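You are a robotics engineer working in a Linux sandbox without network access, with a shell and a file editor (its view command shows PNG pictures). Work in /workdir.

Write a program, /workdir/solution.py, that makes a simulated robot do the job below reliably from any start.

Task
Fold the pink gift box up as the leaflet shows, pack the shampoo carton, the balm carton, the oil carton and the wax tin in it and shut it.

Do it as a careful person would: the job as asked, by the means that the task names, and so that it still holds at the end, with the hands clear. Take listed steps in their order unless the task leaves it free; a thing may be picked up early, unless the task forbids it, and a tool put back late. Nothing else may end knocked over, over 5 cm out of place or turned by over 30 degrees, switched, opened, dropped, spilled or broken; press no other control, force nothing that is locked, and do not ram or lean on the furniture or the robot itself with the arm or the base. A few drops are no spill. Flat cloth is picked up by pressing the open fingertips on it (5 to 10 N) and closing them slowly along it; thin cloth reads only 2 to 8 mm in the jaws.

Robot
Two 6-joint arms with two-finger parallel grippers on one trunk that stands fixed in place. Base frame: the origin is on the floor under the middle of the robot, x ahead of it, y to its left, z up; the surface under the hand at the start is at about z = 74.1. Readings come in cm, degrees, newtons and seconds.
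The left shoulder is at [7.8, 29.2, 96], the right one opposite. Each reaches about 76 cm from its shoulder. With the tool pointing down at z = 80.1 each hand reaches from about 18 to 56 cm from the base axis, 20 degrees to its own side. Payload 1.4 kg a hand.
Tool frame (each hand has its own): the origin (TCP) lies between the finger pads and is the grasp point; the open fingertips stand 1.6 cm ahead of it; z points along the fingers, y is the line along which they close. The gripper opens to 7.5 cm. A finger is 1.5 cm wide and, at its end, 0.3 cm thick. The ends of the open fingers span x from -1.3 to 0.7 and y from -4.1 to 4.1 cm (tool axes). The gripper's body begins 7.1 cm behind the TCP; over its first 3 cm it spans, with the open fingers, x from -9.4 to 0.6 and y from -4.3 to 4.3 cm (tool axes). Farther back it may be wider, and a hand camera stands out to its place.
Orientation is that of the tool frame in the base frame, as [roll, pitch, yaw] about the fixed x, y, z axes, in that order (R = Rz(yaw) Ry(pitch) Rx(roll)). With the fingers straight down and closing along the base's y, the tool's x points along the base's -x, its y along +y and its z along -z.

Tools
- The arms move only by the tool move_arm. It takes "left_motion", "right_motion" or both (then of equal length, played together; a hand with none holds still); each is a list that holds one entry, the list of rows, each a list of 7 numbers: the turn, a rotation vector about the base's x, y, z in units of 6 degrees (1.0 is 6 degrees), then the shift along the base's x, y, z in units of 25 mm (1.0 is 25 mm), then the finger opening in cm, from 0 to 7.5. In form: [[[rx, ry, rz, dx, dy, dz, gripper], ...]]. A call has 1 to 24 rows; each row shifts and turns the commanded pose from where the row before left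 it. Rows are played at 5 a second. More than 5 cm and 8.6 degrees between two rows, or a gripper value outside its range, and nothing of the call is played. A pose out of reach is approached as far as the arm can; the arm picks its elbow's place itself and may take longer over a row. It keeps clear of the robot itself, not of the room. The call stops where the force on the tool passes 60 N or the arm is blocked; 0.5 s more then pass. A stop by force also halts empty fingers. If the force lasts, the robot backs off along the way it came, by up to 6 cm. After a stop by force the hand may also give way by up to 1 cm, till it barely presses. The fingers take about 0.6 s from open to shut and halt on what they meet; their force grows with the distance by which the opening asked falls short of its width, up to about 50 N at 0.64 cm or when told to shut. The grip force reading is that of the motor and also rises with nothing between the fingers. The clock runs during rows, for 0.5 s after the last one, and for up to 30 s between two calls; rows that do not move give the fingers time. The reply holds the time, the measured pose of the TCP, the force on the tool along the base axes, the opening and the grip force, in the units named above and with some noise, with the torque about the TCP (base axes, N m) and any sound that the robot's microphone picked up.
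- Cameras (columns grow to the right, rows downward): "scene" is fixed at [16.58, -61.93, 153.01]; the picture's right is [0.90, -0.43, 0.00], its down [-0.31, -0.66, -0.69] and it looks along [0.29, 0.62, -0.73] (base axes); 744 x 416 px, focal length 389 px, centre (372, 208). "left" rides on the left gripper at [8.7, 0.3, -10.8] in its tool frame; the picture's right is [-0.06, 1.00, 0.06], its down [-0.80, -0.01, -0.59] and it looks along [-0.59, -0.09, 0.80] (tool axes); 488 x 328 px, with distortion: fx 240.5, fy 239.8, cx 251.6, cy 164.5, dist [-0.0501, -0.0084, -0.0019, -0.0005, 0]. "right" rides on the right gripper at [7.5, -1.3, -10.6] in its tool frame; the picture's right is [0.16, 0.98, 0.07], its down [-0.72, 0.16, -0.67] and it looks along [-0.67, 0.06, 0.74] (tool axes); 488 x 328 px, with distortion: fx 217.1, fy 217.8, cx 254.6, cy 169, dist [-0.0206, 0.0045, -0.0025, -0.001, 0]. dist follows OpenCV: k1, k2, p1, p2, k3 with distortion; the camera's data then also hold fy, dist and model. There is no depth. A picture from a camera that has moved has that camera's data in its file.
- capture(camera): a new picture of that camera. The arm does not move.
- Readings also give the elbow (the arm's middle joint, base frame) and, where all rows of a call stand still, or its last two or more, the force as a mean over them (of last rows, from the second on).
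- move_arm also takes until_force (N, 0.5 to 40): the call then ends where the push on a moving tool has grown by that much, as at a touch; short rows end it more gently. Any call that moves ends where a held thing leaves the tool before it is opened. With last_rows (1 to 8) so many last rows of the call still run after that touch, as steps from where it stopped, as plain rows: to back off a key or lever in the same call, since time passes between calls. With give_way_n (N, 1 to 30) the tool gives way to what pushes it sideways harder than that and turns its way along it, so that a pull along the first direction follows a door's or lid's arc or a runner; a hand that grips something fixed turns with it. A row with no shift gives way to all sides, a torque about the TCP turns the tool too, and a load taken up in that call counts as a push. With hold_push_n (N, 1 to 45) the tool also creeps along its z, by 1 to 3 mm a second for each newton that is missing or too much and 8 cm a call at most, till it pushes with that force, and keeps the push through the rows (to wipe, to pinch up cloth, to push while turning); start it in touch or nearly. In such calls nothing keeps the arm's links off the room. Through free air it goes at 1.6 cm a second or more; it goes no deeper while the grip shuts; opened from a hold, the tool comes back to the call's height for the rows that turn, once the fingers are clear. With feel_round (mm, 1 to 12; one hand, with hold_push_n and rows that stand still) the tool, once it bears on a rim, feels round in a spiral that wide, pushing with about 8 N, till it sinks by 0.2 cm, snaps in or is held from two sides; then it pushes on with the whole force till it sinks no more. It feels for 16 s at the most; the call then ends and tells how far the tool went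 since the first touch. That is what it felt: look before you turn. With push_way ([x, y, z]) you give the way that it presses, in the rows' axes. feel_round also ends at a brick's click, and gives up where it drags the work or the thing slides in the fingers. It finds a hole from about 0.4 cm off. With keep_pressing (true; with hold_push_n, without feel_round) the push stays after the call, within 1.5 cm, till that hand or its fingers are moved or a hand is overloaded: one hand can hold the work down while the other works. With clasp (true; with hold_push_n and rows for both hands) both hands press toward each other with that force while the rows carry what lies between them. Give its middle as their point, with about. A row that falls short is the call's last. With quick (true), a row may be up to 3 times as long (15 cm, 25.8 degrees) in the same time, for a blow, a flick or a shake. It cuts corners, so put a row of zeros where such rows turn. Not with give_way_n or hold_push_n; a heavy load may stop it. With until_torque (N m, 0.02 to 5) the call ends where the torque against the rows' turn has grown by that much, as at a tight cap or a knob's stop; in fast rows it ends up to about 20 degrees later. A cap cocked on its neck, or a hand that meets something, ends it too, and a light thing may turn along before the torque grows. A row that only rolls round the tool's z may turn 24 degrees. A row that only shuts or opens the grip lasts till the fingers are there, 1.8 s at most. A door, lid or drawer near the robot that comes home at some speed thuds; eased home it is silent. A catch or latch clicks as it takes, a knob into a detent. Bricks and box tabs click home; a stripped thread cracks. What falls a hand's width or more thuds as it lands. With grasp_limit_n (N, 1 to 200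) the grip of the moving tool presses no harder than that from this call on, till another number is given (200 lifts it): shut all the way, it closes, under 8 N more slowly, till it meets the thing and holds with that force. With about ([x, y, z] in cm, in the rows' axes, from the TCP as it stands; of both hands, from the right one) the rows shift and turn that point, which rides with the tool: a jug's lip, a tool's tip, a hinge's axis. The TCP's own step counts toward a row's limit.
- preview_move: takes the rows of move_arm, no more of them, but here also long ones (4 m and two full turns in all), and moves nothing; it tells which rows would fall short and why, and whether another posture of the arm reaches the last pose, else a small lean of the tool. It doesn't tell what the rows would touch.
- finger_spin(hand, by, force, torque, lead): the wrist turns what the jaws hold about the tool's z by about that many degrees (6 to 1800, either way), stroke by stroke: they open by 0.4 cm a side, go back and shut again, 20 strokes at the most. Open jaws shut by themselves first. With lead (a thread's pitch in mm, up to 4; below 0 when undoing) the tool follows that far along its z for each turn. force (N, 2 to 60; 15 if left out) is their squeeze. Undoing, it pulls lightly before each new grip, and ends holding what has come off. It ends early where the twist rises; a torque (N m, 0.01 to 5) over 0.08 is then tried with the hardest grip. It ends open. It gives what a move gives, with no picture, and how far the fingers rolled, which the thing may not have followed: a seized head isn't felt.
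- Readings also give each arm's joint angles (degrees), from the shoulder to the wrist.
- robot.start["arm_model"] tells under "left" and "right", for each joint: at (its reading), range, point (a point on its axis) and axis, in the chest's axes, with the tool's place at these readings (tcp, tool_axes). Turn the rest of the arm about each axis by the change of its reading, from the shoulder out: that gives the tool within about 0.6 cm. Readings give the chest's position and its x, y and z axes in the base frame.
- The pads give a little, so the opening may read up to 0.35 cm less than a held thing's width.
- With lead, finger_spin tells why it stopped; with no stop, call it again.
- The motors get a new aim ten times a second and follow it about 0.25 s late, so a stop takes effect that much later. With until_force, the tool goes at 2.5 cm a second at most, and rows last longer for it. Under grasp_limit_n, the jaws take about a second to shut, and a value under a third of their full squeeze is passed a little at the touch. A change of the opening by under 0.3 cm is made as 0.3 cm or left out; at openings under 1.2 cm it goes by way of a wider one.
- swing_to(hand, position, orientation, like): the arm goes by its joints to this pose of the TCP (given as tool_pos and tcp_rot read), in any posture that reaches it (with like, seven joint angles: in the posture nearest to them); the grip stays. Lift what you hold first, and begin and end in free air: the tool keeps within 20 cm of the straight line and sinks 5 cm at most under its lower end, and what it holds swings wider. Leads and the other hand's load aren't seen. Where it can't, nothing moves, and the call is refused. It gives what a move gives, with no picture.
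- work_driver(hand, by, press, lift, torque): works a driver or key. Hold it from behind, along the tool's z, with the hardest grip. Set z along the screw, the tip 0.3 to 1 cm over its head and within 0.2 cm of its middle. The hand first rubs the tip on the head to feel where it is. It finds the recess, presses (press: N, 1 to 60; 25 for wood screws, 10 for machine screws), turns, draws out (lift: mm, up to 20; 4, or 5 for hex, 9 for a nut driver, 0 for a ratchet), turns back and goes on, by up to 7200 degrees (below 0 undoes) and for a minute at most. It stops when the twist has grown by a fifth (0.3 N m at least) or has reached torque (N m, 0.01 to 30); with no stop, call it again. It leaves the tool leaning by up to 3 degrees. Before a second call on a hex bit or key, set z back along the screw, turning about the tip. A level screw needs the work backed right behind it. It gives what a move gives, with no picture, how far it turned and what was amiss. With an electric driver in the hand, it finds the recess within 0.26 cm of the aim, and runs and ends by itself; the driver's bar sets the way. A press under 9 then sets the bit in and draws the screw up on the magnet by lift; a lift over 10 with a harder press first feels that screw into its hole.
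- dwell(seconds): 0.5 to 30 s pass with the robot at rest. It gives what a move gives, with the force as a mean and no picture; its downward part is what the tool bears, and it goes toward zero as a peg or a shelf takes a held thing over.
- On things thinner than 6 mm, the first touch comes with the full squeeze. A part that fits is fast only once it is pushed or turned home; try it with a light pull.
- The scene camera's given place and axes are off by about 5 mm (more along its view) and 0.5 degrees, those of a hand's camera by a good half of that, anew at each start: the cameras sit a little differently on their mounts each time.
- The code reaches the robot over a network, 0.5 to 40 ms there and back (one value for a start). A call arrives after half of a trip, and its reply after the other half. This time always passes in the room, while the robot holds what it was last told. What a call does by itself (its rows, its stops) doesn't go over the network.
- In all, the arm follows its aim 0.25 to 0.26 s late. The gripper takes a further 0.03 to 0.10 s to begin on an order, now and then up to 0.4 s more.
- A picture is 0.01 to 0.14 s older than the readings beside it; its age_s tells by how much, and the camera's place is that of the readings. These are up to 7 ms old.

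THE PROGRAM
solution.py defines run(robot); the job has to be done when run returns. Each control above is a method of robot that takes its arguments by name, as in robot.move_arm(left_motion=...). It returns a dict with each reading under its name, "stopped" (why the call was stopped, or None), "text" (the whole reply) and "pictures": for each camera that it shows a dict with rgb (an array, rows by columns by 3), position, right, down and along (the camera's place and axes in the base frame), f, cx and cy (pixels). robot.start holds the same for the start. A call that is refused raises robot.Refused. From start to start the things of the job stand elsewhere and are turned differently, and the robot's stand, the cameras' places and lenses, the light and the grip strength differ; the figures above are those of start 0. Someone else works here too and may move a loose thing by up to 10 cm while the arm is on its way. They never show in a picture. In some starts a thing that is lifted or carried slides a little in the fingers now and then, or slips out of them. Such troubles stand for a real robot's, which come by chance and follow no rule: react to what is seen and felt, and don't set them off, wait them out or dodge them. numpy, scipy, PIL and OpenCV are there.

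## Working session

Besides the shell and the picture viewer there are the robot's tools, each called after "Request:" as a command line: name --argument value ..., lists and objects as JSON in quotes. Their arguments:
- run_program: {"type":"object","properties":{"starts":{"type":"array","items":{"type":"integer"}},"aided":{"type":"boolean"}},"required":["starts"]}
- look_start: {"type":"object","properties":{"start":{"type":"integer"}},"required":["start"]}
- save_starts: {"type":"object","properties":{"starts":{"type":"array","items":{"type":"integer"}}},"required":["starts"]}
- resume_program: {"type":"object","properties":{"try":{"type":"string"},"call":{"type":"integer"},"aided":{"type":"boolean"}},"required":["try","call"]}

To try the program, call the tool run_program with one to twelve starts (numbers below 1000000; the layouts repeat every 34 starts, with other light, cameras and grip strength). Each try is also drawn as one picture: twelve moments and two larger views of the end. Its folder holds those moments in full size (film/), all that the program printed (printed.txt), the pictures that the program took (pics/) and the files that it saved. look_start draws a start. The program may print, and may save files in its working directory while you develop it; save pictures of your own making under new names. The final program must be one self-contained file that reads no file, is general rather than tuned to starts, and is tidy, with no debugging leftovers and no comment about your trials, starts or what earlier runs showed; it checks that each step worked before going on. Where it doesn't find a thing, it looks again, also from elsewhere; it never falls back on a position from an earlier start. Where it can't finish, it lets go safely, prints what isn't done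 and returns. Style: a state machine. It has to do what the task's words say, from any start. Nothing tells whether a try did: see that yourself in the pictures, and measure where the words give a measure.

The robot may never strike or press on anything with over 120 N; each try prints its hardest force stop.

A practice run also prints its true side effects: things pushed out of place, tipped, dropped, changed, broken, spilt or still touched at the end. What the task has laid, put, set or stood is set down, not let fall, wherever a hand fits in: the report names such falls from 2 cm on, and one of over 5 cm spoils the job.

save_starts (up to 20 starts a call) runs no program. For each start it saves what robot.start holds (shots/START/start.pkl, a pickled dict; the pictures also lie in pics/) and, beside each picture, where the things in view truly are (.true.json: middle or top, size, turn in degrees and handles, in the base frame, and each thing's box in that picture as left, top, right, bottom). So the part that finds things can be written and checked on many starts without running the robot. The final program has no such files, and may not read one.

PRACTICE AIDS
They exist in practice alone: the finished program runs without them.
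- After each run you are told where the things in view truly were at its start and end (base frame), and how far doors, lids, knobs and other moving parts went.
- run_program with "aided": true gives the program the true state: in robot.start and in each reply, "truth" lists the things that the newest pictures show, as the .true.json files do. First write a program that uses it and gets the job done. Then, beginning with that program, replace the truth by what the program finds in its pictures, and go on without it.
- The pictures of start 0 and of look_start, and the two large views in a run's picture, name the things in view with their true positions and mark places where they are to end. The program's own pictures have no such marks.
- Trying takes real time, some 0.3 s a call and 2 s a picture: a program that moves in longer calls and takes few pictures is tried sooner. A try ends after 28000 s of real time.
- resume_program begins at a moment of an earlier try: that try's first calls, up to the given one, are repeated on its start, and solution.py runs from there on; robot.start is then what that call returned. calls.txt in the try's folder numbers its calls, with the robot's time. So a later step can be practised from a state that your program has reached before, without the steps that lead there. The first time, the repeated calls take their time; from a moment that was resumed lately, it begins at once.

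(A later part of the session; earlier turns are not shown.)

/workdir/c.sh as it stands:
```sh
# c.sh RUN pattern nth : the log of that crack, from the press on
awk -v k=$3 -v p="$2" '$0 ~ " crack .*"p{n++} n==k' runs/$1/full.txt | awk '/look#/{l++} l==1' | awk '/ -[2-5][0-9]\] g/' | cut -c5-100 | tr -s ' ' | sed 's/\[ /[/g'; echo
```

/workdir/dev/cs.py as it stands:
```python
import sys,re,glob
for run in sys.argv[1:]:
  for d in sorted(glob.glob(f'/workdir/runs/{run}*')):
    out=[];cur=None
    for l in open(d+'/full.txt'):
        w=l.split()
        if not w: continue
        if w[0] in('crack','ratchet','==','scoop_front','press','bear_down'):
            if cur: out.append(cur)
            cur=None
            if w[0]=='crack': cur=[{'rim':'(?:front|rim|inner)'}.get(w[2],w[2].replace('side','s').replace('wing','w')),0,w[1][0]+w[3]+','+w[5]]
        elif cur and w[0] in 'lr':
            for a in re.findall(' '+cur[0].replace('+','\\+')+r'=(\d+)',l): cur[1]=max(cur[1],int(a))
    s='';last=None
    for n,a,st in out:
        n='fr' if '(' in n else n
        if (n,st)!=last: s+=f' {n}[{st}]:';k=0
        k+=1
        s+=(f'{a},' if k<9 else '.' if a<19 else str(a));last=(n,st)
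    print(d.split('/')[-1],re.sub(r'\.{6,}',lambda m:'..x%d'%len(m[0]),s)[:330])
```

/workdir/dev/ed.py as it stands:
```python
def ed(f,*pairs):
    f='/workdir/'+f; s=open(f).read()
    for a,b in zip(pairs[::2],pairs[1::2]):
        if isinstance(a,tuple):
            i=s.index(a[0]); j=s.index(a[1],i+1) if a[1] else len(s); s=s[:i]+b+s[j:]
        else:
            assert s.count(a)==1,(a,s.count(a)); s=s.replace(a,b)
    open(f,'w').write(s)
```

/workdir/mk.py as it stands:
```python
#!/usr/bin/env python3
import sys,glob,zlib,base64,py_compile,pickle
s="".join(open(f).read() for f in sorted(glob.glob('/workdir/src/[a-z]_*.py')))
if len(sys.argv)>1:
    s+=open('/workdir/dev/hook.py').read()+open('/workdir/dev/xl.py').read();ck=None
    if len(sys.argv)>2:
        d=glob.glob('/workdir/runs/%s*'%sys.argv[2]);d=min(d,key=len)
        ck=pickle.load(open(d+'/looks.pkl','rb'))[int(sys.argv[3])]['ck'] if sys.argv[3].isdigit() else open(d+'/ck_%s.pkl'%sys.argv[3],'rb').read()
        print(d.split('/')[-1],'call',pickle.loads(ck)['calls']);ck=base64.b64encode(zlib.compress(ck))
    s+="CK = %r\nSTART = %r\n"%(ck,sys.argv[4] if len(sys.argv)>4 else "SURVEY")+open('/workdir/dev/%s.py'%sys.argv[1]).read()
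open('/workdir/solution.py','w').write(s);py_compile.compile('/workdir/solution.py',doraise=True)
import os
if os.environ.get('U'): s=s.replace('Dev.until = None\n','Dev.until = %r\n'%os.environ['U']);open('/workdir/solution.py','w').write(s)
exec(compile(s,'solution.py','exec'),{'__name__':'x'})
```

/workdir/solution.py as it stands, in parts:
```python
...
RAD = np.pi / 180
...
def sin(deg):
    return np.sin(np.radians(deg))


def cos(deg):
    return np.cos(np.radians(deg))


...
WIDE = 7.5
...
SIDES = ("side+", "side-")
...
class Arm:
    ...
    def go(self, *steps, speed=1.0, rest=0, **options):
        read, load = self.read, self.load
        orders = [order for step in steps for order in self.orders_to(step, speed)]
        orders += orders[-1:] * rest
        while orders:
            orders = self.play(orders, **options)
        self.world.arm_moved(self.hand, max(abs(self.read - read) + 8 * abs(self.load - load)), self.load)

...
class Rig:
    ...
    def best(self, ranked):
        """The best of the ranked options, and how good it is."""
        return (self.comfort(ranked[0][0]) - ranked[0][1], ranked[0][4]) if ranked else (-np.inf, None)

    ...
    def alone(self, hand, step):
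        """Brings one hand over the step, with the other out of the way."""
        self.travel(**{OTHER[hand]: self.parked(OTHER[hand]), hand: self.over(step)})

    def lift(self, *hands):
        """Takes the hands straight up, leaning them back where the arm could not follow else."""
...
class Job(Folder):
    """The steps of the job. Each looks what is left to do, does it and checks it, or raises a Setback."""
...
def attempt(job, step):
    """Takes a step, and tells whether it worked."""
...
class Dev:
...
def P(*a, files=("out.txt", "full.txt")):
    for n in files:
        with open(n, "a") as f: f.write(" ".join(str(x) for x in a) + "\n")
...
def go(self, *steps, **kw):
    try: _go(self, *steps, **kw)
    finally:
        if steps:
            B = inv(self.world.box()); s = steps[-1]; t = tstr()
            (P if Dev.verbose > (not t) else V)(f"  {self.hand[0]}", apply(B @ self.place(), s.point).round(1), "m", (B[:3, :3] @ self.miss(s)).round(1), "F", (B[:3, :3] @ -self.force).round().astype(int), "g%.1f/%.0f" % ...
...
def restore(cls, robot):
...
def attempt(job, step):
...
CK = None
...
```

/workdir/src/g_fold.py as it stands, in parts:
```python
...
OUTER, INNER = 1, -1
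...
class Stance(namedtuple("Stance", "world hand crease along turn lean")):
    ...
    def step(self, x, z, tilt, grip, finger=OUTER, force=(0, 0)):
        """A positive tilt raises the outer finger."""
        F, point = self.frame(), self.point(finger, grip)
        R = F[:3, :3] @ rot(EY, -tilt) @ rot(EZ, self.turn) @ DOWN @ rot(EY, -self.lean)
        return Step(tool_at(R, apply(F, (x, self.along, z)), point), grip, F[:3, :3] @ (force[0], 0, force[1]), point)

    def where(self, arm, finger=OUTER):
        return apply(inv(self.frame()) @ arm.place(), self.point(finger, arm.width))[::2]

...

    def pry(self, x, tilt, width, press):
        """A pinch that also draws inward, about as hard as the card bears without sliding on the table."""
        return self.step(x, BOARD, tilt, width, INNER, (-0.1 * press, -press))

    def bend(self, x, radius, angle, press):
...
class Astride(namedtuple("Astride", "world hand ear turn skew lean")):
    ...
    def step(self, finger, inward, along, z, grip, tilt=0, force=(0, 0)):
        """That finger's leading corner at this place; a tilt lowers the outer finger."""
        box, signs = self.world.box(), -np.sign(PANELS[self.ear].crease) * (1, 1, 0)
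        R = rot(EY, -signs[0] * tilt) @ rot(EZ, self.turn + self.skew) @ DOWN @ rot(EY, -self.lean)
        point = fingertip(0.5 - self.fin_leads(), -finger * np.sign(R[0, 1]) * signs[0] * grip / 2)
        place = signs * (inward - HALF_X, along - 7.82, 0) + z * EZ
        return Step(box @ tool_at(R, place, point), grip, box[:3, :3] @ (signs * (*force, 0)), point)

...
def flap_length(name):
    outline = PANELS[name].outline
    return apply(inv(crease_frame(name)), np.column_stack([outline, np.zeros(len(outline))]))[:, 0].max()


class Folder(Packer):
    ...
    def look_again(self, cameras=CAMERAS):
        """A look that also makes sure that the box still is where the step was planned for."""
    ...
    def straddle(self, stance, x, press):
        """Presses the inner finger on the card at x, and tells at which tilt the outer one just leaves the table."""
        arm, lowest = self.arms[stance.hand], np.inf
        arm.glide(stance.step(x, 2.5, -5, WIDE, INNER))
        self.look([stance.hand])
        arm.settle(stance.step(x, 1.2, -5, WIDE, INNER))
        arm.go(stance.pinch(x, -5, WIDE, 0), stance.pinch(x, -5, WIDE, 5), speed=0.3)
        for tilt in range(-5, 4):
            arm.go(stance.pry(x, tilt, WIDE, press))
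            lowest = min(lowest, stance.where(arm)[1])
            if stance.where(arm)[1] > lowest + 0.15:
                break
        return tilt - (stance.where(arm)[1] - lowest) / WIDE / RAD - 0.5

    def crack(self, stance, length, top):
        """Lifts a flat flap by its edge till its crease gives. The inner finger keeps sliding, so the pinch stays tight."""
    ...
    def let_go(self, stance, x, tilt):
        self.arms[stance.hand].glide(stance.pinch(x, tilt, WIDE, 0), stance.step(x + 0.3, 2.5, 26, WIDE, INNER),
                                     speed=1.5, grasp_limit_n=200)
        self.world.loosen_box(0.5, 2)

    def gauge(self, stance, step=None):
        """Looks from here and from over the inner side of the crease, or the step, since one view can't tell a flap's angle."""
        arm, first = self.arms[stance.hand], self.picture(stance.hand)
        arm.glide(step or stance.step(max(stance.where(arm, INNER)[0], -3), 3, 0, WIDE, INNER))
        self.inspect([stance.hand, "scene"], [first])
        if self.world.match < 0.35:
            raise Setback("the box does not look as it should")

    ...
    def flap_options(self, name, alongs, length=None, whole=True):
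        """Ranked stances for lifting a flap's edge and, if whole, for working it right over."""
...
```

```bash
cd /workdir && cat dev/hook.py dev/xl.py; cat dev/x2.py
```

```text
# ======== dev hook
import pickle, base64, zlib, traceback, time
np.set_printoptions(suppress=True, linewidth=200, precision=2)
SHORT = {"left side":"side-","right side":"side+","left front ear":"front ear-","right front ear":"front ear+","left back ear":"back ear-","right back ear":"back ear+","front wall":"front","wall top":"rim","inner wall":"inner","back wall":"back","lid":"lid","left lid wing":"wing-","right lid wing":"wing+","lid flap":"flap"}
AB = {n: n.replace("front ear", "fe").replace("back ear", "be").replace("side", "s").replace("wing", "w") for n in NAMES}
class Dev:
    ang = {}; box = None; things = {}; calls = 0; clock = 0; verbose = True; rig = None; looks = []; cheat = True; said = {}; keep = True; fine = ()
def P(*a, files=("out.txt", "full.txt")):
    for n in files:
        with open(n, "a") as f: f.write(" ".join(str(x) for x in a) + "\n")
def V(*a): P(*a, files=("full.txt",))
def dnote(r):
    for t in r.get("truth") or []:
        n = t["name"].replace("pink gift box ", "")
        if n in SHORT: Dev.ang[SHORT[n]] = t["now"]
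        elif n == "pink gift box": Dev.box = t
        else: Dev.things[n] = t
    Dev.clock = r.get("clock", Dev.clock)
def differs(n, a):
    b = Dev.said.get(n, 0)
    if n != "box": return abs(a - b) >= 2
    return b == 0 or (abs(np.array(a.replace("t", "").split(","), float) - np.array(b.replace("t", "").split(","), float)) > (0.25, 0.25, 1.5, 1.5)).any()
def tstr(full=False):
    now = {AB[n]: int(round(a)) for n, a in Dev.ang.items()}
    if Dev.box: now["box"] = "%.1f,%.1f,%.0f,t%s" % (*Dev.box["centre"][:2], Dev.box["yaw"], Dev.box["tilt"])
    s = " ".join(f"{n}={a}" for n, a in now.items() if (a != 0 if full else differs(n, a)))
    Dev.said.update({n: a for n, a in now.items() if full or differs(n, a)})
    return s
class Spy:
    def __init__(s, r): s._r = r; s.start = r.start; s.Refused = r.Refused; dnote(r.start)
    def __getattr__(s, n):
        def f(**kw):
            Dev.calls += 1
            r = getattr(s._r, n)(**kw); dnote(r)
            if n != "capture":
                for l in r["text"].split("\n"):
                    if not l.startswith(("clock", "left_", "right_", "chest")) and "joints allow" not in l and "stops so far" not in l: P("  >>", l[:200])
            return r
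        return f
_go = Arm.go
def go(self, *steps, **kw):
    try: _go(self, *steps, **kw)
    finally:
        if steps:
            B = inv(self.world.box()); s = steps[-1]; t = tstr()
            (P if Dev.verbose > (not t) else V)(f"  {self.hand[0]}", apply(B @ self.place(), s.point).round(1), "m", (B[:3, :3] @ self.miss(s)).round(1), "F", (B[:3, :3] @ -self.force).round().astype(int), "g%.1f/%.0f" % (self.width, self.squeeze), t, *["%.1f" % a for n, a in sorted(Dev.ang.items()) if AB[n] in Dev.fine])
Arm.go = go
_look = Rig.look
def slim(v):
    return dict(camera=v.camera, T=v.T, pic=v.pic, free=np.packbits(v.free), read=v.read, bend=v.bend)
_vi = View.__init__
def vi(self, camera, picture, gains=1):
    _vi(self, camera, picture, gains); self.pic = dict(picture, gains=gains); self.pic["rgb"] = cv2.imencode(".png", np.asarray(picture["rgb"], np.uint8))[1]
View.__init__ = vi
def look(self, cameras=(*HANDS, "scene"), doubts=None, earlier=()):
    W = self.world; x0, P0 = W.x.copy(), W.P.copy()
    views = _look(self, cameras, doubts, earlier)
    if Dev.keep: Dev.looks.append(dict(views=[slim(v) for v in (*earlier, *views)], ck=pickle.dumps(snap(self)), x=x0, P=P0, x1=W.x.copy(), doubts=doubts, ang=dict(Dev.ang), box=Dev.box, things=dict(Dev.things), mounts=W.mounts, call=Dev.calls))
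    hit, due = map(np.array, W.support(views, W.x, 1.5, False))
    bad = {n: (round(W.angle(n)), round(a)) for n, a in Dev.ang.items() if abs(W.angle(n) - a) > 5 + 12 * (a < 0) or n in "&".join(doubts or {}).split("&")}
    e = W.x[:4] - [*Dev.box["centre"][:2], Dev.box["foot_top_z"][0], Dev.box["yaw"]] if Dev.box else W.x[:4]
    loud = bad or Dev.verbose > 1 or abs(e[:3]).max() > 2.5 or hit.sum() < 0.5 * due.sum()
    (P if loud else V)(f" look#{len(Dev.looks)-1} c{Dev.calls}", "".join(c[0] for c in cameras), "%.2f" % (hit.sum() / (due.sum() + 1)), e.round(1), " ".join(f"{AB[n]}:{a}/{b}" for n, (a, b) in bad.items()))
    if Dev.cheat:
        for n, (a, b) in bad.items():
            if abs(a - b) > 6: W.expect(n, b, 2)
    return views
Rig.look = look
def snap(rig):
    return dict(world={k: v for k, v in rig.world.__dict__.items() if k not in ("goods", "packed")}, goods={n: tuple(g) for n, g in rig.world.goods.items()}, packed={n: tuple(g) for n, g in rig.world.packed.items()},
             arms={h: {k: (v and tuple(v) if k == "carried" else v) for k, v in a.__dict__.items() if k not in ("robot", "world", "mate")} for h, a in rig.arms.items()},
             rig={k: v for k, v in rig.__dict__.items() if k not in ("robot", "world", "arms")}, ang=Dev.ang, box=Dev.box, things=Dev.things, calls=Dev.calls)
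def checkpoint(rig, tag):
    pickle.dump(snap(rig), open(f"ck_{tag}.pkl", "wb")); P(f"CK {tag} c{Dev.calls} t={Dev.clock:.0f}", tstr(True))
def restore(cls, robot):
    d = pickle.loads(zlib.decompress(base64.b64decode(CK)))
    rig = cls.__new__(cls); rig.__dict__.update(d["rig"]); rig.robot = robot
    rig.world = World(None); rig.world.__dict__.update(d["world"]); rig.arms = {}
    rig.world.goods = {n: Good(*g) for n, g in d["goods"].items()}
    rig.world.packed = {n: Good(*g) for n, g in d.get("packed", {}).items()}
    for h in HANDS:
        a = rig.arms[h] = Arm.__new__(Arm); a.clicks = 0; a.__dict__.update(d["arms"][h]); a.robot, a.world, a.carried = robot, rig.world, a.carried and Good(*a.carried)
    for h in HANDS: rig.arms[h].mate = rig.arms[OTHER[h]]
    if any(len(r) > 2 for r in rig.doubts.values()): rig.doubts = {}
    Dev.ang, Dev.box, Dev.things, Dev.calls = d["ang"], d["box"], d["things"], d["calls"]; tstr()
    return rig
def short(s): return None if s is None else " ".join(str(np.round(x, 1).tolist() if isinstance(x, (float, tuple)) else x) for x in s[1:])
def run(robot):
    try: main(Spy(robot))
    except Halt: pass
    except Exception: P(traceback.format_exc()[-900:])
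    P(f"END call {Dev.calls} t={Dev.clock:.0f}", tstr(True))
    pickle.dump(Dev.looks, open("looks.pkl", "wb"))
_attempt = attempt
class Halt(Exception): pass
Dev.until = None; Dev.fails = 0; Dev.maxfails = 99; Dev.ck = True
def attempt(job, step):
    t = time.process_time(); P("==", step.__name__)
    try: step(job); ok = True
    except (Setback, job.robot.Refused) as e: P("SETBACK", str(e)[:200], traceback.extract_tb(e.__traceback__)[-1].name, [f.name for f in traceback.extract_tb(e.__traceback__)[1:4]]); ok = False
    if ok and Dev.ck and step.__name__ != "recover": checkpoint(job, step.__name__)
    P("   cpu %.0f" % (time.process_time() - t))
    Dev.fails += not ok
    if Dev.fails > Dev.maxfails or (ok and step.__name__ == Dev.until): raise Halt
    return ok
def trace(cls, *names):
    for n in names:
        def f(self, *a, _f=getattr(cls, n), _n=n, **k):
            P(" ", _n, *[short(x) if isinstance(x, (Stance, Astride, Hold)) else x.name if isinstance(x, Good) else x.hand if isinstance(x, Arm) else np.round(x, 1) if isinstance(x, (float, np.ndarray)) else x for x in a]); return _f(self, *a, **k)
        setattr(cls, n, f)
trace(Folder, "drag", "slide", "crack", "ratchet", "poke_ear", "turn_ear", "scoop_front", "roll_front", "seat_front", "curl_front", "press_tabs", "raise_lid", "press", "bear_down")
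trace(Packer, "pick", "stow", "draw_near", "set_down"); trace(Job, "tuck_flap")
def main(robot):
    Dev.cheat = False; Dev.verbose = 1; Dev.maxfails = 0; Dev.until = None
    work(restore(Job, robot) if CK else Job(robot), State[START])
```

```bash
cd /workdir && grep -n "def crack" -B22 -A26 dev/old/src_085/g_fold.py | cut -c1-190 | tail -52; ls dev/old; grep -n "def crack" -B18 -A22 dev/old/src_089pre/g_fold.py | cut -c1-190; python3 dev/cs.py 079 082 085 089 093
```

```text
355-        arm.go(*path, speed=0.7, rest=1)
356-        box = arm.place() @ grasp
357-        world.x[World.PLACE] = *box[:2, 3], here[2] + wrap(heading(box[:, 0]) - here[2])
358-        world.loosen_box(1, 5)
359-        arm.relax()
360-        arm.go(arm.here()._replace(grip=3.5), grasp_limit_n=200)
361-        self.lift(stance.hand)
362-        self.look()
363-
364-    def straddle(self, stance, x, press):
365-        """Presses the inner finger on the card at x with the outer one just on the table; tells at which tilt."""
366-        arm = self.arms[stance.hand]
367-        arm.glide(stance.step(x, 2.5, -4.4, WIDE, INNER))
368-        self.look([stance.hand])
369-        arm.settle(stance.step(x, 1.1, -4.4, WIDE, INNER))
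370-        arm.go(stance.pinch(x, -4.4, WIDE, 0), stance.pinch(x, -4.4, WIDE, 5), speed=0.3)
371-        for tilt in np.arange(-4.4, 0, 0.7):
372-            arm.go(stance.pinch(x, tilt, WIDE, press))
373-            if arm.force @ stance.frame()[:3, 0] > -0.14 * press:
374-                break
375-        return tilt
376-
377:    def crack(self, stance, length, top):
378-        """Lifts a flat flap by its edge till its crease gives. The inner finger slides, which keeps the pinch tight."""
379-        arm, press = self.arms[stance.hand], min(28 + 4 * self.slips, 40)
380-        level = self.straddle(stance, length - 7.05, press)
381-
382-        def pinched(tilt, more=0.0):
383-            width = np.interp(tilt, (level, 12, top), (6.6, 5.6, 5.4))
384-            x = np.sqrt(length ** 2 - (width * sin(max(tilt + 2, 0))) ** 2) - width * cos(tilt)
385-            down = np.interp(tilt, (12, top), (press, 0.8 * press))
386-            return stance.step(x, BOARD, tilt, width + more, INNER, (-0.15 * down, -down))
387-
388-        arm.go(stance.pinch(length - 7.05, level, 7.2, press, 0.6), rest=1)
389-        arm.go(*[pinched(tilt) for tilt in (*np.arange(level, 12, 1.2), *np.linspace(13, top, 4))])
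390-        arm.go(pinched(top, 1.0))
391-        self.let_go(stance, stance.where(arm, INNER)[0], top)
392-
393-    def let_go(self, stance, x, tilt):
394-        self.arms[stance.hand].glide(stance.pinch(x, tilt, WIDE, 0), stance.step(x + 0.3, 2.5, 26, WIDE, INNER),
395-                                     speed=1.5, grasp_limit_n=200)
396-        self.world.loosen_box(0.5, 2)
397-
398-    def gauge(self, stance, step=None):
399-        """Looks from here and from over the inner side of the crease, or the step, since one view can't tell a flap's angle."""
400-        arm, first = self.arms[stance.hand], self.picture(stance.hand)
401-        arm.glide(step or stance.step(max(stance.where(arm, INNER)[0], -3), 3, 0, WIDE, INNER))
402-        self.inspect([stance.hand, "scene"], [first])
403-        if self.world.match < 0.35:
e1.py
e10.py
e11.py
e2.py
e3.py
e4.py
e5.py
e6.py
e7.py
e8.py
e9.py
src_072
src_074
src_079
src_082
src_085
src_089pre
346-        arm = self.arms[stance.hand]
347-        self.alone(stance.hand, stance.astride(7, 3.5))
348-        self.look_again([stance.hand, "scene"])
349-        arm.settle(stance.astride(5.8, 3.5))
350-        arm.go(stance.astride(2.8, 3.5), stance.astride(2.8, 0), speed=0.6, rest=2, grasp_limit_n=35)
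351-        grasp, path = inv(arm.place()) @ world.box(), []
352-        for between in np.linspace(world.x[World.PLACE], place, 5):
353-            with world.box_at(between):
354-                path.append(stance.astride(3.0, 0))
355-        arm.go(*path, speed=0.7, rest=1)
356-        box = arm.place() @ grasp
357-        world.x[World.PLACE] = *box[:2, 3], here[2] + wrap(heading(box[:, 0]) - here[2])
358-        world.loosen_box(1, 5)
359-        arm.relax()
360-        arm.go(arm.here()._replace(grip=3.5), grasp_limit_n=200)
361-        self.lift(stance.hand)
362-        self.look()
363-
364:    def crack(self, stance, length, top):
365-        """Lifts a flat flap by its edge, slowly, till its crease gives. The inner finger slides, which keeps the pinch tight."""
366-        arm, press, level = self.arms[stance.hand], min(31 + 3.5 * self.slips, 38), -5.0
367-
368-        def pinched(tilt, width):
369-            x = np.sqrt(length ** 2 - (width * sin(max(tilt + 2, 0))) ** 2) - width * cos(tilt)
370-            down = np.interp(tilt, (20, 33), (press, 0.8 * press))
371-            return stance.step(x, BOARD, tilt, width, INNER, (-0.15 * down, -down))
372-
373-        arm.glide(stance.pinch(length - 7.1, level, WIDE, 0).raised(2.2))
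374-        self.look([stance.hand])
375-        arm.settle(stance.pinch(length - 7.1, level, WIDE, 0).raised(0.9))
376-        arm.go(*[stance.pinch(length - 7.1, level, WIDE, force) for force in (0, 5)], speed=0.3)
377-        arm.go(stance.pinch(length - 7.1, level, WIDE, press))
378-        for grip in (6.8, 6.5, 6.2):
379-            arm.go(pinched(level, grip), rest=1)
380-            if arm.squeeze > 0.3 * press:
381-                break
382-        for tilts in np.linspace(level + 1, top, 24).reshape(-1, 2):
383-            arm.go(*[pinched(tilt, np.interp(tilt, (level, 16, top), (grip, 5.6, 5.3))) for tilt in tilts])
384-        arm.go(pinched(top, 6.3))
385-        self.let_go(stance, stance.where(arm, INNER)[0], top)
386-
079_start0  s+[l0,4]:0,8,43, s-[l6,-3]:0,0,0,0,5,36, fr[l-1.5,12]:20,
079_start1  s-[r3,26]:0,0,32,45,53,
079_start10  s-[r0,26]:30,42, s+[r0,26]:31,33,16, fr[r-1.5,12]:0,37, flap[l-3,4]:44, w+[l2,12]:44, w-[l0,4]:45,
079_start11  s-[l0,12]:33, s+[l6,19]:0,34, fr[r-1.5,12]:25, flap[l0,4]:42, w+[l2,4]:42, w-[l-2,-3]:44,
079_start12  s-[r0,4]:36,52, s+[r-6,4]:34, fr[r-1.5,12]:24, flap[l0,4]:42, w+[l2,4]:44, w-[l-2,19]:49,
079_start4  s+[r0,12]:36, s-[r0,4]:35, fr[r-1.5,12]:27, flap[l0,4]:44, w+[l2,4]:45, w-[l-2,4]:44,
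079_start8  s-[l-6,26]:38, s+[l6,26]:33, fr[r-1.5,12]:22, flap[l0,12]:42, w+[l0,26]:10, w+[l2,19]:24, w-[l-2,19]:50,
079_start9  s-[r-6,26]:36, s+[r-3,4]:12, fr[r0,19]:26, flap[l0,4]:41, w+[l2,19]:44, w-[l0,4]:48,
082_start0  s+[l0,4]:33, s-[l0,-3]:0,0,36, fr[r-1.5,12]:26, flap[l0,4]:0,0,0,13, w+[l0,4]:12, w-[l-2,4]:2,31,
082_start1  s-[r6,19]:33,
082_start10  s-[r3,19]:36, s+[r-6,19]:35, fr[r-1.5,12]:2,32, flap[l0,4]:15, w+[l2,19]:52, w-[l-2,19]:0,52,
082_start16  s-[l-6,26]:37, s+[r-6,-3]:35, fr[r-1.5,12]:29, flap[l0,4]:51, w+[l2,4]:49, w-[l-2,12]:10,
082_start19  s-[r0,12]:30, s+[r0,19]:35, fr[r-1.5,12]:31,38,47,53,
082_start22  s+[l0,-3]:36, s-[l6,19]:0,0,0,0,0,0,0,0,..x6 s-[l0,4]:34,45,52,59,61, fr[l1.5,-3]:4, fr[l1.5,12]:32,
082_start6  s-[l-6,-12]:0,0,0,0,0,0,0,0,..x2141 s+[l3,19]:0,0,0,0,0,0,0,0,..x6 s+[l6,19]:0,0,0,0,0,0,0,0,..x47
082_start9  s-[r-3,-3]:35, s+[r3,4]:35,47,
085_start1  s-[r6,19]:0,0,0,0, s-[r0,19]:0,0,0, s-[r3,19]:2, s-[r6,4]:7,0, s-[l-6,19]:26,
085_start13  s-[l0,12]:33, s+[l0,12]:0,0,36, fr[r-1.5,12]:29, flap[l0,4]:21, w+[l2,4]:53, w-[l-2,-3]:0,13,
085_start15  s-[l-3,12]:33, s+[r-3,19]:3,38, fr[r-1.5,12]:30,
085_start19  s-[r0,12]:31, s+[r-3,12]:32, fr[r-1.5,12]:29, flap[l0,12]:50,29, w+[l0,-3]:59, w-[l0,-3]:64,
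085_start22  s+[l0,4]:38, s-[l6,19]:0,0,0,0,0,0,0,0,... s-[l0,4]:34,44,54, fr[l1.5,12]:26, flap[r-3,4]:50, w+[r0,12]:25, w-[r-2,12]:3,20,
085_start5  s-[r0,-3]:33, s+[r0,19]:34, fr[r-1.5,12]:26, flap[l0,4]:52, w+[l2,-3]:19, w-[l-2,-3]:21,
085_start6  s-[l-6,-12]:0,0,0,2,0,34, s+[l0,12]:0,0,0,0,0,0,0,0,.40 fr[r-1.5,4]:31, flap[l0,4]:12, w+[l2,-3]:0,0,0,0,0,0,0,0,.....
085_start9  s-[r-3,-3]:34, s+[r3,-3]:36, fr[r-1.5,12]:2,
089_start1  s-[r6,19]:8,11,7,12,11,10, s-[r0,19]:15,13,15,17, s-[r3,19]:16,
089_start13  s-[l0,12]:32, s+[l0,12]:34, fr[r-1.5,12]:30, flap[l0,4]:52, w+[l2,4]:0,0,0,0,0,0,0,0,....51 w-[l-2,-3]:53,
089_start15  s-[l-3,12]:34, s+[r-6,12]:0,0,0,0,0,0,0,0,..x103
089_start19  s-[r0,12]:31, s+[r-3,12]:31, fr[r-1.5,12]:30, flap[l0,12]:37, w+[l2,-3]:0,0,0,0,0,0,0,0,.....53 w-[l-2,12]:55,
089_start22  s+[l0,4]:33, s-[l6,12]:0,0, s-[l6,19]:0, s-[l0,4]:33,46,56, fr[l1.5,12]:2, fr[l1.5,4]:30, flap[r-3,4]:54, w+[r2,4]:59, w-[r-2,12]:0,0,6,0,
089_start5  s-[r0,-3]:36, s+[r-3,19]:34, fr[r-1.5,12]:34, flap[l0,4]:20,19,51,0, w+[l2,4]:0,0,0,0,0,0,0,0,..x62
089_start6  s-[l-6,-12]:0,0,0,0,0,0,0,0,..x6 s-[l-6,26]:14,17,27, s+[l6,12]:14,13,13,13,13,13,13,12,..x2331 fr[r-1.5,12]:13,28, flap[l0,4]:35, w+[l2,-3]:0,0,0,0,0,0,0,0,.....
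089_start9  s-[r-6,-12]:0,13,0,0,0,14,0,0,.....36 s+[r-3,4]:0,0,0,0,0,0,0,0,..x6 s+[r0,-3]:0,0,0,0,0,0,0,0,..x6 s+[r0,4]:0,0,0,0,0,0,0,0,..x2634 fr[r-1.5,12]:30, flap[l-3,4]:32, w+[l2,4]:40, w-[l0,4]:57,
093_start1  s-[r6,19]:12,2,5,14,8,9,10,9,3131 s+[r-6,19]:30,39,
093_start15  s-[l-3,12]:12,14, s-[l-3,19]:6,30, s+[r-6,12]:20,37,
093_start6  s-[l-6,-12]:16,15,26, s+[l0,12]:12,11,12,12,11,13,14,12,..x6 s+[l6,12]:14,14,17,31,
093_start9  s-[r-3,-3]:28, s+[r0,4]:30,
```

```bash
cd /workdir && ./c.sh 093_start1 side- 1; ./c.sh 093_start1 side- 3;  ./c.sh 093_start15 side- 1; ./c.sh 093_start6 side+ 1; grep -n "^BOARD\|^MID\|^WALL\|^WIDE\|^STIFF" src/*.py
```

```text
[-7. -6.2 0.2] m [-0.2 -0.2 -0.1] F [-4 2 -33] g7.4/0 
[-7. -6.2 -0. ] m [-0.2 -0.2 -0.3] F [-2 1 -34] g7.4/0 
[-7. -6.2 -0. ] m [-0.2 -0.2 -0.3] F [1 1 -32] g7.4/0 
[-7. -6.2 -0. ] m [-0.2 -0.2 -0.3] F [3 0 -32] g7.5/0 
[-7. -6.4 -0.1] m [-0.2 -0.4 -0.3] F [4 0 -30] g7.5/0 
[-7. -6.4 -0.1] m [-0.2 -0.4 -0.4] F [3 0 -31] g7.5/0 
[-7. -6.4 -0.1] m [-0.2 -0.4 -0.4] F [4 0 -30] g7.5/0 
[-6.9 -6.4 -0. ] m [-0.1 -0.4 -0.3] F [-3 -1 -30] g7.5/0 
[-7.3 -6.4 -0.1] m [-0.5 -0.4 -0.4] F [4 0 -33] g7.1/17 
[-7.3 -6.4 -0. ] m [0.1 -0.4 -0.3] F [4 1 -30] g7.1/17 s-=2
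[-7.4 -6.5 -0. ] m [0.3 -0.5 -0.3] F [5 -1 -30] g6.9/19 s-=6
[-7.7 -6.4 0. ] m [0.3 -0.4 -0.3] F [3 -1 -30] g6.5/20 s-=9
[-7.8 -6.4 0.1] m [0.5 -0.4 -0.2] F [5 1 -31] g6.3/17 s-=12
[-8.1 -6.5 0. ] m [0.6 -0.5 -0.2] F [4 0 -33] g5.4/0 s-=0 box=50.6,-9.0,-6,t0
[-8. -6.5 0.1] m [0.9 -0.5 -0.1] F [5 0 -32] g5.2/0 
[-8. -6.5 0.1] m [1.3 -0.5 -0.2] F [5 0 -33] g4.8/0 
[-8. -6.5 0.2] m [1.3 -0.5 -0.1] F [5 1 -32] g4.8/0 
[-7.9 -6.5 0.4] m [1.4 -0.5 0.1] F [5 1 -31] g4.8/0 
[-7.8 -6.4 0.6] m [1.4 -0.4 0.3] F [5 2 -32] g4.8/0 
[-7.7 -6.5 0.5] m [0.1 -0.5 0.3] F [4 0 -28] g5.8/0 

[-7.7 -6.1 0. ] m [-0.3 -0.1 -0.3] F [-5 1 -39] g7.4/0 
[-7.7 -6.2 -0.1] m [-0.3 -0.2 -0.4] F [2 1 -41] g7.4/0 
[-7.7 -6.2 -0.1] m [-0.3 -0.2 -0.4] F [4 2 -40] g7.5/0 
[-7.7 -6.4 -0.1] m [-0.3 -0.4 -0.4] F [4 0 -36] g7.5/0 
[-7.6 -6.4 -0.1] m [-0.2 -0.4 -0.4] F [4 1 -37] g7.5/0 
[-7.6 -6.4 -0. ] m [-0.2 -0.4 -0.3] F [-4 -2 -37] g7.5/0 
[-7.8 -6.5 -0.1] m [-0.4 -0.5 -0.3] F [2 -1 -37] g6.9/6 
[-7.9 -6.5 -0.1] m [-0.5 -0.5 -0.4] F [5 0 -41] g6.4/0 box=50.6,-9.0,-7,t0
[-8.1 -6.5 -0.1] m [-0.7 -0.5 -0.4] F [4 0 -39] g6.3/12 
[-8.1 -6.5 -0.1] m [0.1 -0.5 -0.4] F [5 0 -38] g6.3/12 
[-8.2 -6.5 -0.1] m [0.3 -0.5 -0.4] F [4 -2 -40] g6.2/24 s-=5
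[-8.5 -6.6 -0.1] m [0.3 -0.6 -0.4] F [5 0 -38] g5.4/0 s-=1 box=50.9,-9.0,-6,t0
[-8.5 -6.6 -0.1] m [0.6 -0.6 -0.4] F [6 0 -38] g5.0/0 
[-8.6 -6.7 -0.1] m [0.7 -0.7 -0.3] F [7 0 -38] g5.0/0 
[-8.6 -6.7 -0.1] m [0.7 -0.7 -0.3] F [7 0 -38] g5.0/0 
[-8.6 -6.7 -0. ] m [0.7 -0.7 -0.3] F [7 1 -40] g5.0/0 
[-8.4 -6.6 0.1] m [0.8 -0.6 -0.2] F [7 1 -40] g5.0/0 
[-8.4 -6.7 0.1] m [0.8 -0.7 -0.2] F [6 2 -38] g4.9/0 
[-8.4 -6.7 0.1] m [0.8 -0.7 -0.2] F [7 2 -37] g4.9/0 
[-8.2 -6.6 0.3] m [0.3 -0.6 0. ] F [6 1 -32] g5.8/0 

[-7.3 3.1 0.1] m [-0.5 0.1 -0.2] F [-4 -2 -37] g7.4/0 
[-7.3 3.2 0.1] m [-0.5 0.2 -0.2] F [1 -1 -33] g7.4/0 
[-7.1 3.3 0.1] m [-0.3 0.3 -0.2] F [5 0 -34] g7.4/0 
[-7.1 3.3 0. ] m [-0.3 0.3 -0.3] F [5 -1 -35] g7.4/0 
[-7.1 3.3 0. ] m [-0.3 0.3 -0.2] F [5 -1 -34] g7.4/0 
[-7.1 3.3 0.1] m [-0.3 0.3 -0.2] F [5 0 -34] g7.4/0 
[-7.1 3.3 0.1] m [-0.3 0.3 -0.2] F [3 0 -34] g7.4/0 
[-7.2 3.3 0.1] m [-0.4 0.3 -0.2] F [5 -1 -35] g6.9/2 
[-7.4 3.3 0. ] m [-0.6 0.3 -0.2] F [6 0 -34] g6.8/24 
[-7.4 3.3 0. ] m [0.2 0.3 -0.2] F [5 0 -32] g6.8/23 s-=2
[-7.6 3.4 0.1] m [0.3 0.4 -0.2] F [5 -1 -35] g6.7/24 s-=5
[-7.9 3.3 0.1] m [0.3 0.3 -0.2] F [6 -1 -33] g5.9/14 s-=8 box=43.5,0.6,1,t0
[-8. 3.3 0.2] m [0.4 0.3 -0.1] F [5 -1 -34] g5.9/23 s-=12
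[-8.2 3.2 0.2] m [0.6 0.2 -0.1] F [4 -1 -35] g5.1/0 s-=0 box=44.0,0.6,1,t0
[-8.3 3.2 0.3] m [0.7 0.2 -0. ] F [5 0 -33] g5.1/0 
[-8.3 3.2 0.3] m [0.7 0.2 -0. ] F [6 -2 -35] g5.1/0 
[-8.3 3.3 0.3] m [0.7 0.3 0. ] F [6 -1 -34] g5.1/0 
[-8.3 3.3 0.4] m [0.7 0.3 0.1] F [5 -1 -32] g5.1/0 
[-8.2 3.2 0.6] m [0.7 0.2 0.3] F [6 -1 -33] g5.1/0 
[-8. 3.1 0.7] m [0.1 0.1 0.4] F [5 -1 -29] g5.8/0 

[-7.2 6.6 -0.2] m [-0.4 0.6 -0.5] F [-5 3 -33] g7.3/0 
[-7.2 6.7 -0.3] m [-0.4 0.7 -0.6] F [1 2 -31] g7.3/0 
[-7.2 6.7 -0.3] m [-0.4 0.7 -0.6] F [2 0 -32] g7.3/0 
[-7.2 6.7 -0.3] m [-0.4 0.7 -0.6] F [4 -1 -33] g7.3/0 
[-7.2 6.7 -0.3] m [-0.4 0.7 -0.6] F [4 0 -31] g7.3/0 
[-7.2 6.7 -0.3] m [-0.4 0.7 -0.6] F [4 0 -33] g7.3/0 
[-7.2 6.7 -0.3] m [-0.4 0.7 -0.5] F [-3 3 -30] g7.3/0 
[-7.4 6.7 -0.3] m [-0.6 0.7 -0.6] F [4 0 -33] g6.8/0 
[-7.6 6.7 -0.3] m [-0.8 0.7 -0.6] F [4 0 -34] g6.7/14 
[-7.6 6.7 -0.3] m [0.1 0.7 -0.6] F [4 0 -32] g6.7/12 
[-7.9 6.8 -0.3] m [0.1 0.8 -0.6] F [5 1 -34] g6.4/14 s-=4
[-8.2 6.8 -0.3] m [0.1 0.8 -0.6] F [6 0 -35] g6.1/14 s-=8
[-8.4 6.8 -0.2] m [0.2 0.8 -0.5] F [7 0 -32] g5.8/13 s-=11
[-8.6 6.8 -0.2] m [0.3 0.8 -0.5] F [8 0 -34] g5.4/12 s-=14
[-8.8 6.7 -0.1] m [0.4 0.7 -0.4] F [6 -1 -34] g5.1/12 s-=16
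[-8.8 6.8 -0.2] m [0.4 0.8 -0.5] F [4 0 -34] g4.8/0 s-=2
[-8.6 6.7 -0.1] m [0.5 0.7 -0.4] F [5 0 -33] g4.8/0 
[-8.6 6.8 -0. ] m [0.5 0.8 -0.3] F [5 -1 -32] g4.8/0 
[-8.5 6.7 0.2] m [0.7 0.7 -0.1] F [4 -1 -31] g4.8/0 
[-8.4 6.7 0.3] m [0.1 0.7 0. ] F [3 -1 -27] g5.8/0 

src/a_geom.py:106:STIFFNESS = np.array([80.0, 80.0, 80.0, 10.0, 10.0, 10.0]) * RAD   # N m for each degree
src/a_geom.py:109:WIDE = 7.5
src/b_blank.py:6:BOARD = 0.29
src/b_blank.py:7:MID = BOARD / 2
```

```bash
cd /workdir && cp -r src dev/old/src_093 && python3 - <<'E'
exec(open('dev/ed.py').read())
ed('src/g_fold.py', ('    def crack(self','    def let_go'), '''    def crack(self, stance, length, top):
        """Lifts a flat flap by friction on its edge, till its crease gives. A hard pinch would jump over the edge."""
        arm, press = self.arms[stance.hand], min(33 + 3 * self.slips, 42)
        x = length - 7.1 + 0.3 * (self.slips % 3 == 2)
        level = self.straddle(stance, x, press)
        arm.go(stance.pry(x, level - 1.3, WIDE, press))
        for grip in (6.6, 6.2, 5.8):
            arm.go(stance.pry(x, level - 1.3, grip + 0.3, press, 0.3), rest=2, grasp_limit_n=0.33 * press)
            if arm.squeeze > 0.2 * press:
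                break
        edge = stance.where(arm)[0]
        for tilts in np.linspace(level - 0.5, top, 20).reshape(-1, 4):
            width = max(arm.width - 0.1, length + 0.5)
            xs = edge - length + np.sqrt(length ** 2 - (width * sin(tilts - level)) ** 2) - width * cos(tilts)
            arm.go(*[stance.pry(x, tilt, width, np.interp(tilt, (18, 33), (press, 0.8 * press)), 0.35) for x, tilt in zip(xs, tilts)])
        arm.go(stance.pry(stance.where(arm, INNER)[0], top, min(arm.width + 1, WIDE), 0.8 * press))
        self.let_go(stance, stance.where(arm, INNER)[0], top)

''',
'''        return tilt - (stance.where(arm)[1] - lowest) / WIDE / RAD - 0.5''','''        return tilt - (stance.where(arm)[1] - lowest) / WIDE / RAD''',
'''    def pry(self, x, tilt, width, press):''','''    def pry(self, x, tilt, width, press, squeeze=0.0):''',
'''INNER, (-0.1 * press, -press))
''','''INNER, (-0.1 * press, -press))._replace(grip=width - squeeze)
''')
E
cat > dev/x3.py <<'E'
def main(robot):
    Dev.cheat = False; Dev.verbose = 0; Dev.maxfails = 1; Dev.until = None
    job = restore(Job, robot) if CK else Job(robot)
    if not CK: attempt(job, Job.survey)
    for name in ("side+", "side-", "wing+", "wing-", "flap"):
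        try:
            ease, s = job.best(job.flap_options(name, (0, -3, 3, -6, 6) if name in SIDES else (0, -2, 2), whole=False))
            if ease < -5: continue
            job.alone(s.hand, s.step(flap_length(name) - 7, 0, 0, WIDE, INNER)); job.look_again()
            job.slips = 0; job.doubts = {name: (0, 60)}
            for k in range(4):
                job.crack(s, flap_length(name), 26 if name in SIDES else 31); job.gauge(s)
                if Dev.ang[name] > 6: break
                job.slips += 1
            job.lift(s.hand)
        except Setback as e:
            P("SETBACK", e); attempt(job, Job.recover)
E
./mk.py x3 && python3 -c "
exec(open('solution.py').read().split('# ======== dev hook')[0]); print([flap_length(n) for n in ('side+','wing+','flap')])"
```

```text
[np.float64(4.74), np.float64(3.8000000000000007), np.float64(3.84)]
```

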